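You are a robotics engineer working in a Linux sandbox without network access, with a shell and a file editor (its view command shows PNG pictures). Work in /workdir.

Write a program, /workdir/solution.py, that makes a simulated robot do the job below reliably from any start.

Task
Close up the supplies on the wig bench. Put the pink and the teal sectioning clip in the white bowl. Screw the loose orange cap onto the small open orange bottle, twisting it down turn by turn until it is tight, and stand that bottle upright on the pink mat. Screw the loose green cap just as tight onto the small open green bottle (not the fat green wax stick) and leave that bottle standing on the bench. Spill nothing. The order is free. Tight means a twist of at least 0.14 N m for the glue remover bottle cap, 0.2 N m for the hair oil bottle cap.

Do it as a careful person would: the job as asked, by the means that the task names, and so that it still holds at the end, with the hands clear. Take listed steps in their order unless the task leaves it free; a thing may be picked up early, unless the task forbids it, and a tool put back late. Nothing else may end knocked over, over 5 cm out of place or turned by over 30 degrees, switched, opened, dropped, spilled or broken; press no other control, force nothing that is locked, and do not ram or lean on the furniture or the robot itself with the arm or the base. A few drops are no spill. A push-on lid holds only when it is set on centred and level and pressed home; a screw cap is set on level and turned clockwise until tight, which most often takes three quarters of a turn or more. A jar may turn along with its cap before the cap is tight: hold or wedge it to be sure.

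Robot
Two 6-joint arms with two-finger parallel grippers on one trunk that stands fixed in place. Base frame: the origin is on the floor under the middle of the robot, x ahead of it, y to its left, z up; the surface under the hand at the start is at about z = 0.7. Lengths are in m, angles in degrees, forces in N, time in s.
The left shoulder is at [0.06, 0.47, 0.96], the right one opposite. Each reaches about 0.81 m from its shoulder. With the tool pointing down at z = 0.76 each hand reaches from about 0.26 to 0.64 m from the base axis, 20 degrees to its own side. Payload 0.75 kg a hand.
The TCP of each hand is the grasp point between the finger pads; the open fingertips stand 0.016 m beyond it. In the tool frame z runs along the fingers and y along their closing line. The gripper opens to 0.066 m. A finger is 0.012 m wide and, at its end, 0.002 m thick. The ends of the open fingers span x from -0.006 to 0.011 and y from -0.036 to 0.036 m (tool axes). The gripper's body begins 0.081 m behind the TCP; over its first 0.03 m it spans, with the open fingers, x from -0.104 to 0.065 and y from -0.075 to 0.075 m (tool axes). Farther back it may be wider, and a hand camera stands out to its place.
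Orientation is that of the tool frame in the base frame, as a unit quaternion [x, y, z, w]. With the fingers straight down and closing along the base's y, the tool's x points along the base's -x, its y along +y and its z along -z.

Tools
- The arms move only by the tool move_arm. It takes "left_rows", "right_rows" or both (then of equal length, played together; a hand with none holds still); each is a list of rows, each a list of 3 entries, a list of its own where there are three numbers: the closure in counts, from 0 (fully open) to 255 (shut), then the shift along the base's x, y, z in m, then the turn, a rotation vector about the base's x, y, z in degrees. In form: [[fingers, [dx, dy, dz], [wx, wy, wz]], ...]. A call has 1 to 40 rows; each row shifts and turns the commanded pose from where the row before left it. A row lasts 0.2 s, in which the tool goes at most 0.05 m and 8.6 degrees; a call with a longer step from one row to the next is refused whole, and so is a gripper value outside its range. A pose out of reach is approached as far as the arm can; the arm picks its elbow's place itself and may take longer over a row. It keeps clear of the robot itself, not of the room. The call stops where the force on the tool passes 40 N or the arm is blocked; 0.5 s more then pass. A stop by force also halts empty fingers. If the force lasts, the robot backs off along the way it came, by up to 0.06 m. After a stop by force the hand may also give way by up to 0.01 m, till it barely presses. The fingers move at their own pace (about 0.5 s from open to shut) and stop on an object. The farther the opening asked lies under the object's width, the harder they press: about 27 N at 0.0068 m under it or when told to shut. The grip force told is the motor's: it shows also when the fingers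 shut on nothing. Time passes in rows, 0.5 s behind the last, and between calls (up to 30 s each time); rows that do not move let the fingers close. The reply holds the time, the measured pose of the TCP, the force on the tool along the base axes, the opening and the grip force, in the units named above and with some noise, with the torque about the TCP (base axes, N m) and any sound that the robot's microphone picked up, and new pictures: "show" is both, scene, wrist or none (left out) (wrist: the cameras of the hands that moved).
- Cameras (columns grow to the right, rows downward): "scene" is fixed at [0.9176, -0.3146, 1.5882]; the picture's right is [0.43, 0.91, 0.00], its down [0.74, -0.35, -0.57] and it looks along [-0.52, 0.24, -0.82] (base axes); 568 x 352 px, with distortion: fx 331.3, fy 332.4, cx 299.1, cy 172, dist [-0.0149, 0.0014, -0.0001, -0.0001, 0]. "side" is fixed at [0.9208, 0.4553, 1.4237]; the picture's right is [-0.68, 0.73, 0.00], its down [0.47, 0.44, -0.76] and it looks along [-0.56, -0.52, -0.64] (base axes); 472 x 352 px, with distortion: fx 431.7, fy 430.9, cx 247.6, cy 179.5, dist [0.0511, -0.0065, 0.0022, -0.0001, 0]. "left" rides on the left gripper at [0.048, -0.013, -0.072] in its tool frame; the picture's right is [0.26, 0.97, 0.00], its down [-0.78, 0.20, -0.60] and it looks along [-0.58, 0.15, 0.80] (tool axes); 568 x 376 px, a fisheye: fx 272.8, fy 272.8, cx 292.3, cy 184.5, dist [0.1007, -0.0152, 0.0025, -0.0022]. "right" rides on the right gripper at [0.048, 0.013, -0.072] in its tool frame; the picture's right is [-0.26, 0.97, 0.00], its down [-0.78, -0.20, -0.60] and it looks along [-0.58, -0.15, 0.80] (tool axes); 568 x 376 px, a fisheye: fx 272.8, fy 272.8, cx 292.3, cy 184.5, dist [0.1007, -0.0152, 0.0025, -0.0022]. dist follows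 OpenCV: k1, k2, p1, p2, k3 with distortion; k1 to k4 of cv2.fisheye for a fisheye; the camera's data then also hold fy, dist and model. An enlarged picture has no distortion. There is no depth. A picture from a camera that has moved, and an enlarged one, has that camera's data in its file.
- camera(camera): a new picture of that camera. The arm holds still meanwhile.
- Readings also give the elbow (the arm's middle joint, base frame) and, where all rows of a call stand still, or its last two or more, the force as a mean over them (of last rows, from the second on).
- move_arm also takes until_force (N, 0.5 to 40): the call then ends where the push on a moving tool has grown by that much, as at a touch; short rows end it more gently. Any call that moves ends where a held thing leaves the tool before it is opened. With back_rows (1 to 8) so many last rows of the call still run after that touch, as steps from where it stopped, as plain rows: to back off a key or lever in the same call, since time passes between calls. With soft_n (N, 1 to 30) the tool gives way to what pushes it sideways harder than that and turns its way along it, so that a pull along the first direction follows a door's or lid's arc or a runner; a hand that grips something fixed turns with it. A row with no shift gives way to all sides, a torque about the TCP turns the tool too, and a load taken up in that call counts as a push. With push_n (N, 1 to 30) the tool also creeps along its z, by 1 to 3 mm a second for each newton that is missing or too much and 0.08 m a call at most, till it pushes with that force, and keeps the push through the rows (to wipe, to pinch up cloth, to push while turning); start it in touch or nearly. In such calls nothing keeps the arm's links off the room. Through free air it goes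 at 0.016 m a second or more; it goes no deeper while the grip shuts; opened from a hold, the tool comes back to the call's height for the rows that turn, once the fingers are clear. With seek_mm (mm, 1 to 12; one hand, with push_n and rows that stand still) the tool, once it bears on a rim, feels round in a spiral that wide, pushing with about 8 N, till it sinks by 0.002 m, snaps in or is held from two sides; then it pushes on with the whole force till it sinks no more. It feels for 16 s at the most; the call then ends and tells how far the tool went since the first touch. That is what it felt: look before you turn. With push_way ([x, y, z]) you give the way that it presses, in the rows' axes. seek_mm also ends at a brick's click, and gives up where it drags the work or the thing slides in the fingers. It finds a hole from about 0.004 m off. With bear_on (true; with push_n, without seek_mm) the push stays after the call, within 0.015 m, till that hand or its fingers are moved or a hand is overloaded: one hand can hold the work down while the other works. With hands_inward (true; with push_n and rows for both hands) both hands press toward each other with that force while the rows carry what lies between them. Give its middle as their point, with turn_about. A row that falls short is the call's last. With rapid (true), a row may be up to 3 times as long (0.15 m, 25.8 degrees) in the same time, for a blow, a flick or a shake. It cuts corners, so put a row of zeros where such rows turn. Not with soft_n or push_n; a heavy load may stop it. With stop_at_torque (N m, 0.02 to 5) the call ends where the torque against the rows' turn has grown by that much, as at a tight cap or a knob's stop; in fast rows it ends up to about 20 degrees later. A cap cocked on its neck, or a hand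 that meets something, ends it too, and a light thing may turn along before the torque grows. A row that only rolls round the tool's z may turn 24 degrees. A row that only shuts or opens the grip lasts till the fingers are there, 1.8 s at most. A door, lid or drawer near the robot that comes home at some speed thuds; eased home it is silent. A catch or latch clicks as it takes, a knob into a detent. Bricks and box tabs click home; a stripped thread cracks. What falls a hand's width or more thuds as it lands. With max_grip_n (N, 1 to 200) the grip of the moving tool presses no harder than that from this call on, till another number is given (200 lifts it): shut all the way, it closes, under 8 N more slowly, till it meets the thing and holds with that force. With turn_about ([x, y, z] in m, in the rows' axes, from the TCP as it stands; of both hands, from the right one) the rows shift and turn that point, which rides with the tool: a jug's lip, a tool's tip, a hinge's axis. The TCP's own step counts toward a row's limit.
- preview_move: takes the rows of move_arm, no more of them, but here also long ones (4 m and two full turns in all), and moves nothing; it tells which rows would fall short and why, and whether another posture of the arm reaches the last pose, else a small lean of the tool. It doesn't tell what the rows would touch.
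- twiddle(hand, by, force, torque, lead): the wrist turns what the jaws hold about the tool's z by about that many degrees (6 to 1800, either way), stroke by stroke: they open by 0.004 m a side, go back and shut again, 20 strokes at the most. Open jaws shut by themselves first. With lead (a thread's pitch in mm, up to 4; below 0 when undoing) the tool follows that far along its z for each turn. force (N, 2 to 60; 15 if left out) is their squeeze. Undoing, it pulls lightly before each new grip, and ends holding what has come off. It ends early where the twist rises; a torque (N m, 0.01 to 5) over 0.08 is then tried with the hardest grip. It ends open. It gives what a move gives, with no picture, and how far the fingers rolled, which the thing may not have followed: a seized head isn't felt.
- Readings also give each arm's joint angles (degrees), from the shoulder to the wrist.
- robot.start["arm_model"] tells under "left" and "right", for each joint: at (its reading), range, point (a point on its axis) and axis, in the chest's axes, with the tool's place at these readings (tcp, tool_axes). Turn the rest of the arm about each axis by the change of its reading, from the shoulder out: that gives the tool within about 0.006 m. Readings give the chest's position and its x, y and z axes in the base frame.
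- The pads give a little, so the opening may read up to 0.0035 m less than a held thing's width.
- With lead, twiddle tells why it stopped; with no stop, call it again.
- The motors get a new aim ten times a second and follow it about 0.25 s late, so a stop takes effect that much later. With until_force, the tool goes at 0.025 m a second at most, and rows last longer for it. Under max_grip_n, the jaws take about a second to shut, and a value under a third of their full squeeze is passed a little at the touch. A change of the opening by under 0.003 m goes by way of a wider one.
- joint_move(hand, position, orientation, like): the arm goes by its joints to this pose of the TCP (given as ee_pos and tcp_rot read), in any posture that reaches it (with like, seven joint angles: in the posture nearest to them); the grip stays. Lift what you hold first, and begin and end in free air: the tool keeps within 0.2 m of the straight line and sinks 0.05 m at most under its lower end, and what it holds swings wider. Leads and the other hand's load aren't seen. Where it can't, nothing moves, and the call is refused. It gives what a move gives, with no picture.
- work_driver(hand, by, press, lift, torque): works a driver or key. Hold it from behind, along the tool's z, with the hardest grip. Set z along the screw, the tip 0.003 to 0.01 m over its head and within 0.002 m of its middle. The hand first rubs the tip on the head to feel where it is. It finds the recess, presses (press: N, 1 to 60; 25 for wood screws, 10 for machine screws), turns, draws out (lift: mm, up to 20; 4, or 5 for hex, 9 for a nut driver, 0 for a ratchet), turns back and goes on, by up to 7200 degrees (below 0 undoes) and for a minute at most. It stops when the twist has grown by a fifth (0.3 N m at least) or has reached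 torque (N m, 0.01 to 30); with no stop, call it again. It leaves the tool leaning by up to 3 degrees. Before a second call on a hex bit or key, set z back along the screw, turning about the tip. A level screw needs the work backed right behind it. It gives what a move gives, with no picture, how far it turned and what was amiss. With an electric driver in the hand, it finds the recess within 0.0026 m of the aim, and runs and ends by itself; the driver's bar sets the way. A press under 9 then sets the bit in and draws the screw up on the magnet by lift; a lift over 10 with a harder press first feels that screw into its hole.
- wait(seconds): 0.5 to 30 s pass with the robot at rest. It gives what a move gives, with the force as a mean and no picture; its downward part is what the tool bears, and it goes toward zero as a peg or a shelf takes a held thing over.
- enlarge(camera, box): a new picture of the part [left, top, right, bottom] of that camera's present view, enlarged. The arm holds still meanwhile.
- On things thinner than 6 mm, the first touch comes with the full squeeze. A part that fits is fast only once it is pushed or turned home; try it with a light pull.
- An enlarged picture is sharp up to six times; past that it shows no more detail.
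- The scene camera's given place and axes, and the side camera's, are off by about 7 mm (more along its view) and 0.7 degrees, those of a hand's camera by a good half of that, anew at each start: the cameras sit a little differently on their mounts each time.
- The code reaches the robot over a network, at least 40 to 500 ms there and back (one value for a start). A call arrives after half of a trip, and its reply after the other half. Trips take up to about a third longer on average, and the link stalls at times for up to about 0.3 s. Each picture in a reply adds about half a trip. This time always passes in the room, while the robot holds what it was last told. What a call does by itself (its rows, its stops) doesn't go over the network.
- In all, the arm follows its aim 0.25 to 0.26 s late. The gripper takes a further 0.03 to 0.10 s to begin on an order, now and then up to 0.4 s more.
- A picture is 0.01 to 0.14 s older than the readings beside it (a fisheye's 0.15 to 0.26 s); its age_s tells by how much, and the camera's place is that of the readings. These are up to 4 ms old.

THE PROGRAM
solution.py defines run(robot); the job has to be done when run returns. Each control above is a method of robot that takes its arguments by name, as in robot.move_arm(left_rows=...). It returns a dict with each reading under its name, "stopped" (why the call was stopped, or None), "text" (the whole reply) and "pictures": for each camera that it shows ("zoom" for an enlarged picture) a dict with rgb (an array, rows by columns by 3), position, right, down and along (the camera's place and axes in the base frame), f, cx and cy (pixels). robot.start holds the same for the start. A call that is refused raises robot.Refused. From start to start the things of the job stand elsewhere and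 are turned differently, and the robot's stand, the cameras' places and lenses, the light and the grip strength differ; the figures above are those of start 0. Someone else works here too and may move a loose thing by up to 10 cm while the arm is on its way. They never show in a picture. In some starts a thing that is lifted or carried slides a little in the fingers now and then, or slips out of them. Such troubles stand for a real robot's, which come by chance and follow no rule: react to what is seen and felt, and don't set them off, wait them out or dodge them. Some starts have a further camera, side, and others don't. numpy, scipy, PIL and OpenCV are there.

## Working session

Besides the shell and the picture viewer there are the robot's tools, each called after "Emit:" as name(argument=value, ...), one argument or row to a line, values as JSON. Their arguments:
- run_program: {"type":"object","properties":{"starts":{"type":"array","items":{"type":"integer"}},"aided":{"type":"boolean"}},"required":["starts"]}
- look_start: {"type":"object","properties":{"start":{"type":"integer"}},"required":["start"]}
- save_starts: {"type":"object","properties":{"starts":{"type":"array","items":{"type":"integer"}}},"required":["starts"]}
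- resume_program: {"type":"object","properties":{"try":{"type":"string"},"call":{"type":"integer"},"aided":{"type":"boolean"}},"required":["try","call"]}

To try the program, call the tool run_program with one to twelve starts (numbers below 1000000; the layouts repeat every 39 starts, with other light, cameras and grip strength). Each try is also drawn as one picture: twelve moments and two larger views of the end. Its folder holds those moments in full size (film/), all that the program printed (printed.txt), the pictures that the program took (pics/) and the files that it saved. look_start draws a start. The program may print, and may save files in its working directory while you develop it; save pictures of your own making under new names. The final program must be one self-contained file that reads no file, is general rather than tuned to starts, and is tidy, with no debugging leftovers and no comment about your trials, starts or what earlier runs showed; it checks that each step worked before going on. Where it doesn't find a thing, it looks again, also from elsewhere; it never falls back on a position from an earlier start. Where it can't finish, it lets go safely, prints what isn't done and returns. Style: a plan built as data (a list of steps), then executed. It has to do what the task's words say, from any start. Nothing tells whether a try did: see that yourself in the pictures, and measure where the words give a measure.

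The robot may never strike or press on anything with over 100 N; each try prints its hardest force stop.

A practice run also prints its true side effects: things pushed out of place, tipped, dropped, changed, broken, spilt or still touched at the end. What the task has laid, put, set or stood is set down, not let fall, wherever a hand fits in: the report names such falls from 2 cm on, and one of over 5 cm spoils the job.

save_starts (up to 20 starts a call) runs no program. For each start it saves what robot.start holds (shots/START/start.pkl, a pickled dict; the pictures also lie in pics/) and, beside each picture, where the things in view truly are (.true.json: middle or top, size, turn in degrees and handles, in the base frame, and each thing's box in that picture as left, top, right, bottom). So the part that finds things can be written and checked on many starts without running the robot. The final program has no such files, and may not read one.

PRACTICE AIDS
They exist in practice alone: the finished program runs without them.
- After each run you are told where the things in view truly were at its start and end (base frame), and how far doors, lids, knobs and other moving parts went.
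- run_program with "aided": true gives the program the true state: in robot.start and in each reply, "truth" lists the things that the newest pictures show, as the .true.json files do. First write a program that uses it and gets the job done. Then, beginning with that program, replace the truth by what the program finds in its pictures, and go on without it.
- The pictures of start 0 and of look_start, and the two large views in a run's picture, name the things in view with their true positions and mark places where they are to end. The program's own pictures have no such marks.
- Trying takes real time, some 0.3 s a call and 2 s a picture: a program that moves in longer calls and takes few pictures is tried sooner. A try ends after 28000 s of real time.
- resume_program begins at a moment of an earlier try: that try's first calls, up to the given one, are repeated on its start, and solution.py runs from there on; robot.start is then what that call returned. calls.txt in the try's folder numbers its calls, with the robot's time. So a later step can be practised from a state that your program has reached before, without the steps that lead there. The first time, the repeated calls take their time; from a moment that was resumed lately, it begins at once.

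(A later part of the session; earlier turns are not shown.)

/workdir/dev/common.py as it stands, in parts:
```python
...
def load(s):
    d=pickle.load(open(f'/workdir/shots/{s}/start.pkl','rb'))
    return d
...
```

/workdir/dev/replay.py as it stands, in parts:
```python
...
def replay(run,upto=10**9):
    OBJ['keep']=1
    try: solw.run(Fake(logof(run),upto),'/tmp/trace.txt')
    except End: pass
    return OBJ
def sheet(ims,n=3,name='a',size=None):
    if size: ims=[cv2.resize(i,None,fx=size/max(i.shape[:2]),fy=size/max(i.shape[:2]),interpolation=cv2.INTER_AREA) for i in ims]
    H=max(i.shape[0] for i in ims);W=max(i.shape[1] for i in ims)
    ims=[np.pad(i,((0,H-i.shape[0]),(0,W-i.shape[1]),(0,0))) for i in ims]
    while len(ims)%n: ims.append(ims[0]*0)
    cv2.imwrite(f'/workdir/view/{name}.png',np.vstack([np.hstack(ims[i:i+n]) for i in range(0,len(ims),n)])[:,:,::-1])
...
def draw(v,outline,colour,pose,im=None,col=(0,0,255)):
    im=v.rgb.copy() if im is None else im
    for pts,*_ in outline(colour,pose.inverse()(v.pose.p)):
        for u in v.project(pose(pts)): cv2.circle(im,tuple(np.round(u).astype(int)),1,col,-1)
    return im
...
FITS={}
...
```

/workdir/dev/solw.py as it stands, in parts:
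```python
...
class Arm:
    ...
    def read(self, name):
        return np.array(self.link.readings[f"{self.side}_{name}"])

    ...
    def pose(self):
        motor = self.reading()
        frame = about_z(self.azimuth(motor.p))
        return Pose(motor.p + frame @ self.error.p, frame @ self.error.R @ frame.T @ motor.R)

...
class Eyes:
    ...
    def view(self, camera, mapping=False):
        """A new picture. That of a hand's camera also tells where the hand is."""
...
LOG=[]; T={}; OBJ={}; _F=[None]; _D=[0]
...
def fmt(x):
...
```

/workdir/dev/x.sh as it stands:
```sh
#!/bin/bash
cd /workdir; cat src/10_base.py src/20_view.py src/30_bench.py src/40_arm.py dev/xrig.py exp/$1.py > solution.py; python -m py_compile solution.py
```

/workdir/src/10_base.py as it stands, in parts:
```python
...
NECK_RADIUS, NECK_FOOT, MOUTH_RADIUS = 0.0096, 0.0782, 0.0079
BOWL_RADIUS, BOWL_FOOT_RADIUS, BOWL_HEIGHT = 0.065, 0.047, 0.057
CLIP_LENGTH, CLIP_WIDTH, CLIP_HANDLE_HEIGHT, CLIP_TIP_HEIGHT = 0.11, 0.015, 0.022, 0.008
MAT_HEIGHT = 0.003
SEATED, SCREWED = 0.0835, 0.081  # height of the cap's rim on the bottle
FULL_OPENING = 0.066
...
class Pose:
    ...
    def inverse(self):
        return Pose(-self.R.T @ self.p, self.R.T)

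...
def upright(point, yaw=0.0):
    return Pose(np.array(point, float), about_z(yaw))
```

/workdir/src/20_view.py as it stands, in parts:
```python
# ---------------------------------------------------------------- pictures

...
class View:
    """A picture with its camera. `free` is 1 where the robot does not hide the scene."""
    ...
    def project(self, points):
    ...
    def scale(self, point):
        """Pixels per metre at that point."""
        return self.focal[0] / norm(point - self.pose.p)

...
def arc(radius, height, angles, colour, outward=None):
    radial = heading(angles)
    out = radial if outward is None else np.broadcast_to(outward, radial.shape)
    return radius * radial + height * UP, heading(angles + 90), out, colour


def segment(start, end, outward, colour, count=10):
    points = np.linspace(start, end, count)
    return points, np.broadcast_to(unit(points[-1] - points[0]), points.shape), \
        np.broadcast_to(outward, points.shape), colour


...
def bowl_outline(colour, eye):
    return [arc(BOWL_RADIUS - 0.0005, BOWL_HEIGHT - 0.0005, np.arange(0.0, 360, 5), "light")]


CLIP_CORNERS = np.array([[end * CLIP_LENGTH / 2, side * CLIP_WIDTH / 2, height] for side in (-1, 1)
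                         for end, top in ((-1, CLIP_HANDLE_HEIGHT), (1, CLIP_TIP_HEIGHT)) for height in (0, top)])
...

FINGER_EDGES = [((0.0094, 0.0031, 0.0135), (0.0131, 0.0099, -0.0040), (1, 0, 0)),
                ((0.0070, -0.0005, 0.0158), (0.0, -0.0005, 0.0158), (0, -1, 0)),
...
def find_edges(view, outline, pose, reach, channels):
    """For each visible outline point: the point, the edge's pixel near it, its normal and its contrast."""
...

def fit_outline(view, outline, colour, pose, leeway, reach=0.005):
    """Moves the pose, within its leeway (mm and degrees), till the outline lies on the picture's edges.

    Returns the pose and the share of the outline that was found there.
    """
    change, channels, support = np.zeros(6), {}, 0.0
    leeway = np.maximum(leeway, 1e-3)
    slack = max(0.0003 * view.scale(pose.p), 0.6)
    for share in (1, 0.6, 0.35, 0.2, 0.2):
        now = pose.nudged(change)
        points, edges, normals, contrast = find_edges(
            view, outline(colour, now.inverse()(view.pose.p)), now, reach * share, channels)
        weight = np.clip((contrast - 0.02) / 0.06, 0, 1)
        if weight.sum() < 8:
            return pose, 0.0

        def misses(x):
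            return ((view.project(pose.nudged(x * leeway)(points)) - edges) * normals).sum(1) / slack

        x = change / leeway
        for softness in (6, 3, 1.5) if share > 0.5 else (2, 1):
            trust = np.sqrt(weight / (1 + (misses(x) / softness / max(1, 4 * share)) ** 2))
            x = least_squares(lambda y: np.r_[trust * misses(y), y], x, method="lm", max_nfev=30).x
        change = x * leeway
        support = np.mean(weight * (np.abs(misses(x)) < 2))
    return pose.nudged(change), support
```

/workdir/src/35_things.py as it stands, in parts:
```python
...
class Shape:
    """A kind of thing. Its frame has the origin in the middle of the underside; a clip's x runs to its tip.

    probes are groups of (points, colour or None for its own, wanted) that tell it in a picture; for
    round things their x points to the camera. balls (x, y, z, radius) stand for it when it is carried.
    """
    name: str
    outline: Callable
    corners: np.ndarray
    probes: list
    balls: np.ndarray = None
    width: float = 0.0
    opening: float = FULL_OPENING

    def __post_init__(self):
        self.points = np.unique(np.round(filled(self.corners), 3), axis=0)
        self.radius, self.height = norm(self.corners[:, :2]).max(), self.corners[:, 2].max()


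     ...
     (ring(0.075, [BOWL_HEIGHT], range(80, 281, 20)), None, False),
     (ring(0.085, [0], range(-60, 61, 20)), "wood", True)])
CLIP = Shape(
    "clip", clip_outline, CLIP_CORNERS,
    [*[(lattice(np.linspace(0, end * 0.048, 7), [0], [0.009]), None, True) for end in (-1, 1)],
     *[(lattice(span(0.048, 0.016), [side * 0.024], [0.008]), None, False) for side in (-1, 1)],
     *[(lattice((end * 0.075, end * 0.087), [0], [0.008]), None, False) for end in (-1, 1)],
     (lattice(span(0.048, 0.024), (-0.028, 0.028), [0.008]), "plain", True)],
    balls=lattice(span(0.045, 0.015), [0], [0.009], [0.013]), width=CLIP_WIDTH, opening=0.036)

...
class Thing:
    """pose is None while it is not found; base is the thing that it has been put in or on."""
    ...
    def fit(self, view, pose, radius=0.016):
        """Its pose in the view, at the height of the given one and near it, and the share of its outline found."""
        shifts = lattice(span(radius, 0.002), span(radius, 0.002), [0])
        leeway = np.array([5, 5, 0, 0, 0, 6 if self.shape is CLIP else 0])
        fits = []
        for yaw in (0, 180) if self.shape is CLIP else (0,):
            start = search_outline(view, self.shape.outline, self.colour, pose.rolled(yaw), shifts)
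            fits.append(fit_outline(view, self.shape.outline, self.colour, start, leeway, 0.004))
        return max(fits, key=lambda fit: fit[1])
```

View /workdir/view/a.png

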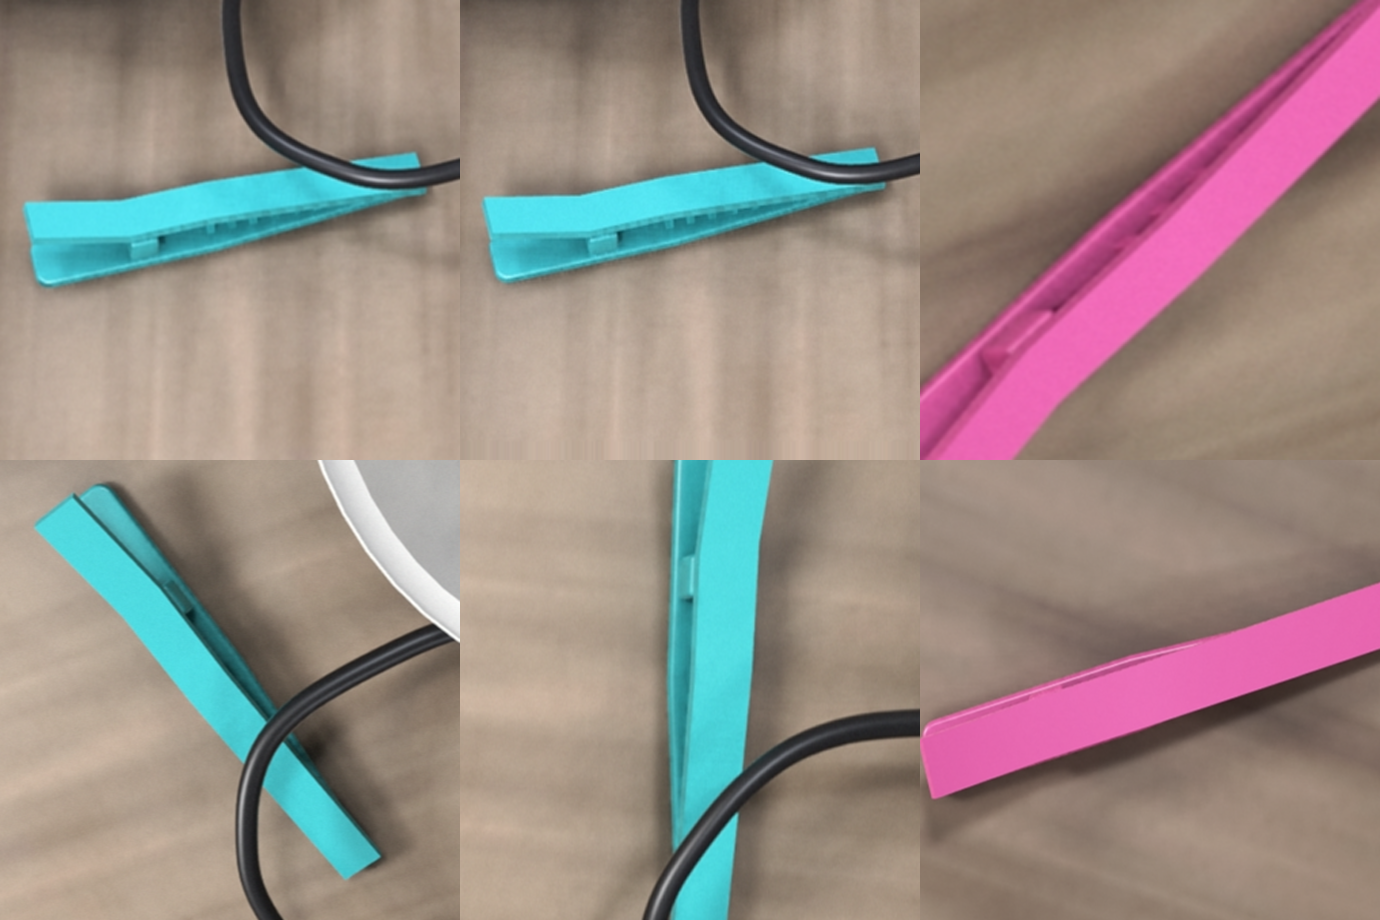

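```bash
cd /workdir && python - <<'EOF'
import sys; sys.path.insert(0,'dev')
from replay import *
replay('016_start1')
D=[]
for i,yaw in ((20,12),(36,12),(22,121),(19,12),(35,12),(21,121),(37,121)):
    v,t,p,(P,s)=FITS[i]; D.append((LOG[i][2]['pictures']['zoom'],(v.pose.p,v.pose.R),v.wood,t.colour,P.p,yaw))
pickle.dump(D,open('cache/clips.pkl','wb'))
s=open('src/20_view.py').read()
old=s[s.index("CLIP_CORNERS ="):s.index("FINGER_EDGES =")]
s=s.replace(old,'''def clip_corners(side):
    """The upper and the lower edge of one side of a clip."""
    x, height, width = np.transpose(CLIP_SECTIONS)
    return np.c_[x, np.full_like(x, side * CLIP_BACK_WIDTH / 2), height], np.c_[x, side * width / 2, np.zeros_like(x)]


def clip_outline(colour, eye):
    parts = []
    for side in (-1, 1):
        upper, lower = clip_corners(side)
        spread = [side * (edge - eye)[:, 1:2] / (eye - edge)[:, 2:] for edge in (upper, lower)]
        rim = np.where(spread[0] > spread[1], upper, lower)
        parts += [segment(start, end, [0, side, 0], colour, 5) for start, end in zip(rim, rim[1:])]
    for index, end in ((0, -1), (-1, 1)):
        x, _, z = (upper if end * (upper[index, 0] - eye[0]) > 0 else lower)[index]
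        parts.append(segment([x, -0.004, z], [x, 0.004, z], [end, 0, 0], colour, 6))
    return parts


''')
s=s.replace("def fit_outline(view, outline, colour, pose, leeway, reach=0.005):","def fit_outline(view, outline, colour, pose, leeway, reach=0.004, tolerance=0.0006):")
s=s.replace("max(0.0003 * view.scale(pose.p), 0.6)","max(tolerance / 2 * view.scale(pose.p), 0.6)")
s=s.replace("arc(BOWL_RADIUS - 0.0005,","arc(BOWL_RADIUS,")
open('src/20_view.py','w').write(s)
s=open('src/10_base.py').read()
s=s.replace("CLIP_LENGTH, CLIP_WIDTH, CLIP_HANDLE_HEIGHT, CLIP_TIP_HEIGHT = 0.11, 0.015, 0.022, 0.008\n",'''CLIP_BACK_WIDTH = 0.013
# From a clip's handle to its tip: the place along it, the height of its back and the width of its underside.
CLIP_SECTIONS = [(-0.055, 0.021, 0.014), (-0.026, 0.013, 0.015), (-0.004, 0.015, 0.014), (0.025, 0.011, 0.012), (0.055, 0.003, 0.009)]
''').replace("BOWL_HEIGHT = 0.065, 0.047","BOWL_HEIGHT = 0.0655, 0.047")
open('src/10_base.py','w').write(s)
s=open('src/35_things.py').read()
s=s.replace("clip_outline, CLIP_CORNERS,","clip_outline, np.concatenate([*clip_corners(-1), *clip_corners(1)]),").replace("width=CLIP_WIDTH, opening=0.036","width=0.015, opening=0.036, tolerance=0.0009")
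s=s.replace("    opening: float = FULL_OPENING\n","    opening: float = FULL_OPENING\n    tolerance: float = 0.0007\n")
s=s.replace('''range(-60, 61, 20)), "wood", True)])''','''range(-60, 61, 20)), "wood", True)],\n    tolerance=0.0018)''')
s=s.replace("fits.append(fit_outline(view, self.shape.outline, self.colour, start, leeway, 0.004))\n        return max(fits, key=lambda fit: fit[1])\n",'''fits.append(self.refine(view, start, leeway))
        return max(fits, key=lambda fit: fit[1])

    def refine(self, view, pose, leeway):
        return fit_outline(view, self.shape.outline, self.colour, pose, leeway, tolerance=self.shape.tolerance)
''')
open('src/35_things.py','w').write(s)
EOF
cat > dev/t_clip.py <<'EOF'
from replay import *
D=[]
for pic,cam,wood,col,p,yaw in pickle.load(open('/workdir/cache/clips.pkl','rb')):
    v=View(pic); v.pose=Pose(*cam); v.wood=wood; D.append([v,Thing(col,CLIP),upright(p,yaw),{}])
def setp(x): solw.CLIP_BACK_WIDTH=x[0]; solw.CLIP_SECTIONS=x[1:].reshape(-1,3)
x=np.r_[CLIP_BACK_WIDTH,np.ravel(CLIP_SECTIONS)]
def cost():
    c=0
    for v,t,P,ch in D:
        pts,e,n,f=find_edges(v,clip_outline(t.colour,P.inverse()(v.pose.p)),P,.002,ch); m=((v.project(P(pts))-e)*n).sum(1)/v.scale(P.p)*1e3
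        c+=np.log(1+(m/.4)**2).sum()
    return c
for it in range(5):
    o=[]
    for d in D: d[2],s=d[1].fit(d[0],d[2],.004); o.append(fmt([d[2],s]))
    print(it,*o) if it in(0,4) else 0
    for st in (.001,.0004):
      for j in range(len(x)):
        setp(x); best=cost()
        for sg in (1,-1):
            for k in range(4):
                y=x.copy(); y[j]+=sg*st; setp(y); c=cost()
                if c<best-.3: best,x=c,y
                else: break
    setp(x); print((x*1e3).round(1),best)
sheet([draw(v,clip_outline,t.colour,P) for v,t,P,_ in D[1:]],3,size=460)
EOF
python dev/t_clip.py
```

```text
0 [(0.3036 -0.2054 0.7000 y15 t0) 0.788] [(0.3036 -0.2055 0.7000 y14 t0) 0.827] [(0.3138 0.2908 0.7000 y121 t0) 0.75] [(0.3041 -0.2044 0.7000 y13 t0) 0.962] [(0.3034 -0.2042 0.7000 y14 t0) 0.925] [(0.3145 0.2896 0.7000 y122 t0) 1] [(0.3152 0.2899 0.7000 y122 t0) 1]
[ 13.  -55.   22.   13.6 -27.   13.   14.6  -8.   13.   15.   22.6   9.6  11.   55.6   3.4   8.2] 178.07073110564633
[ 13.  -55.   21.6  14.  -26.   13.   14.6  -8.   13.   15.   23.6   9.6  11.   55.6   3.4   8.2] 142.66719034740703
[ 13.  -55.   21.6  14.  -26.   13.   14.6  -8.   13.   15.   23.6   9.2  11.   55.6   3.4   8.2] 141.2016038722823
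[ 13.  -55.   21.6  14.  -26.   13.   14.6  -8.   13.   15.   24.6   9.2  11.   55.6   3.4   8.2] 137.6202569809459
4 [(0.3035 -0.2054 0.7000 y15 t0) 0.912] [(0.3035 -0.2054 0.7000 y15 t0) 0.918] [(0.3143 0.2902 0.7000 y121 t0) 1] [(0.3041 -0.2044 0.7000 y13 t0) 0.942] [(0.3034 -0.2040 0.7000 y14 t0) 0.944] [(0.3148 0.2892 0.7000 y122 t0) 1] [(0.3153 0.2897 0.7000 y122 t0) 1]
[ 13.  -55.   21.6  14.  -26.   13.   14.6  -8.   13.   15.   24.6   9.2  11.   55.6   3.4   8.2] 138.81469110045677
```

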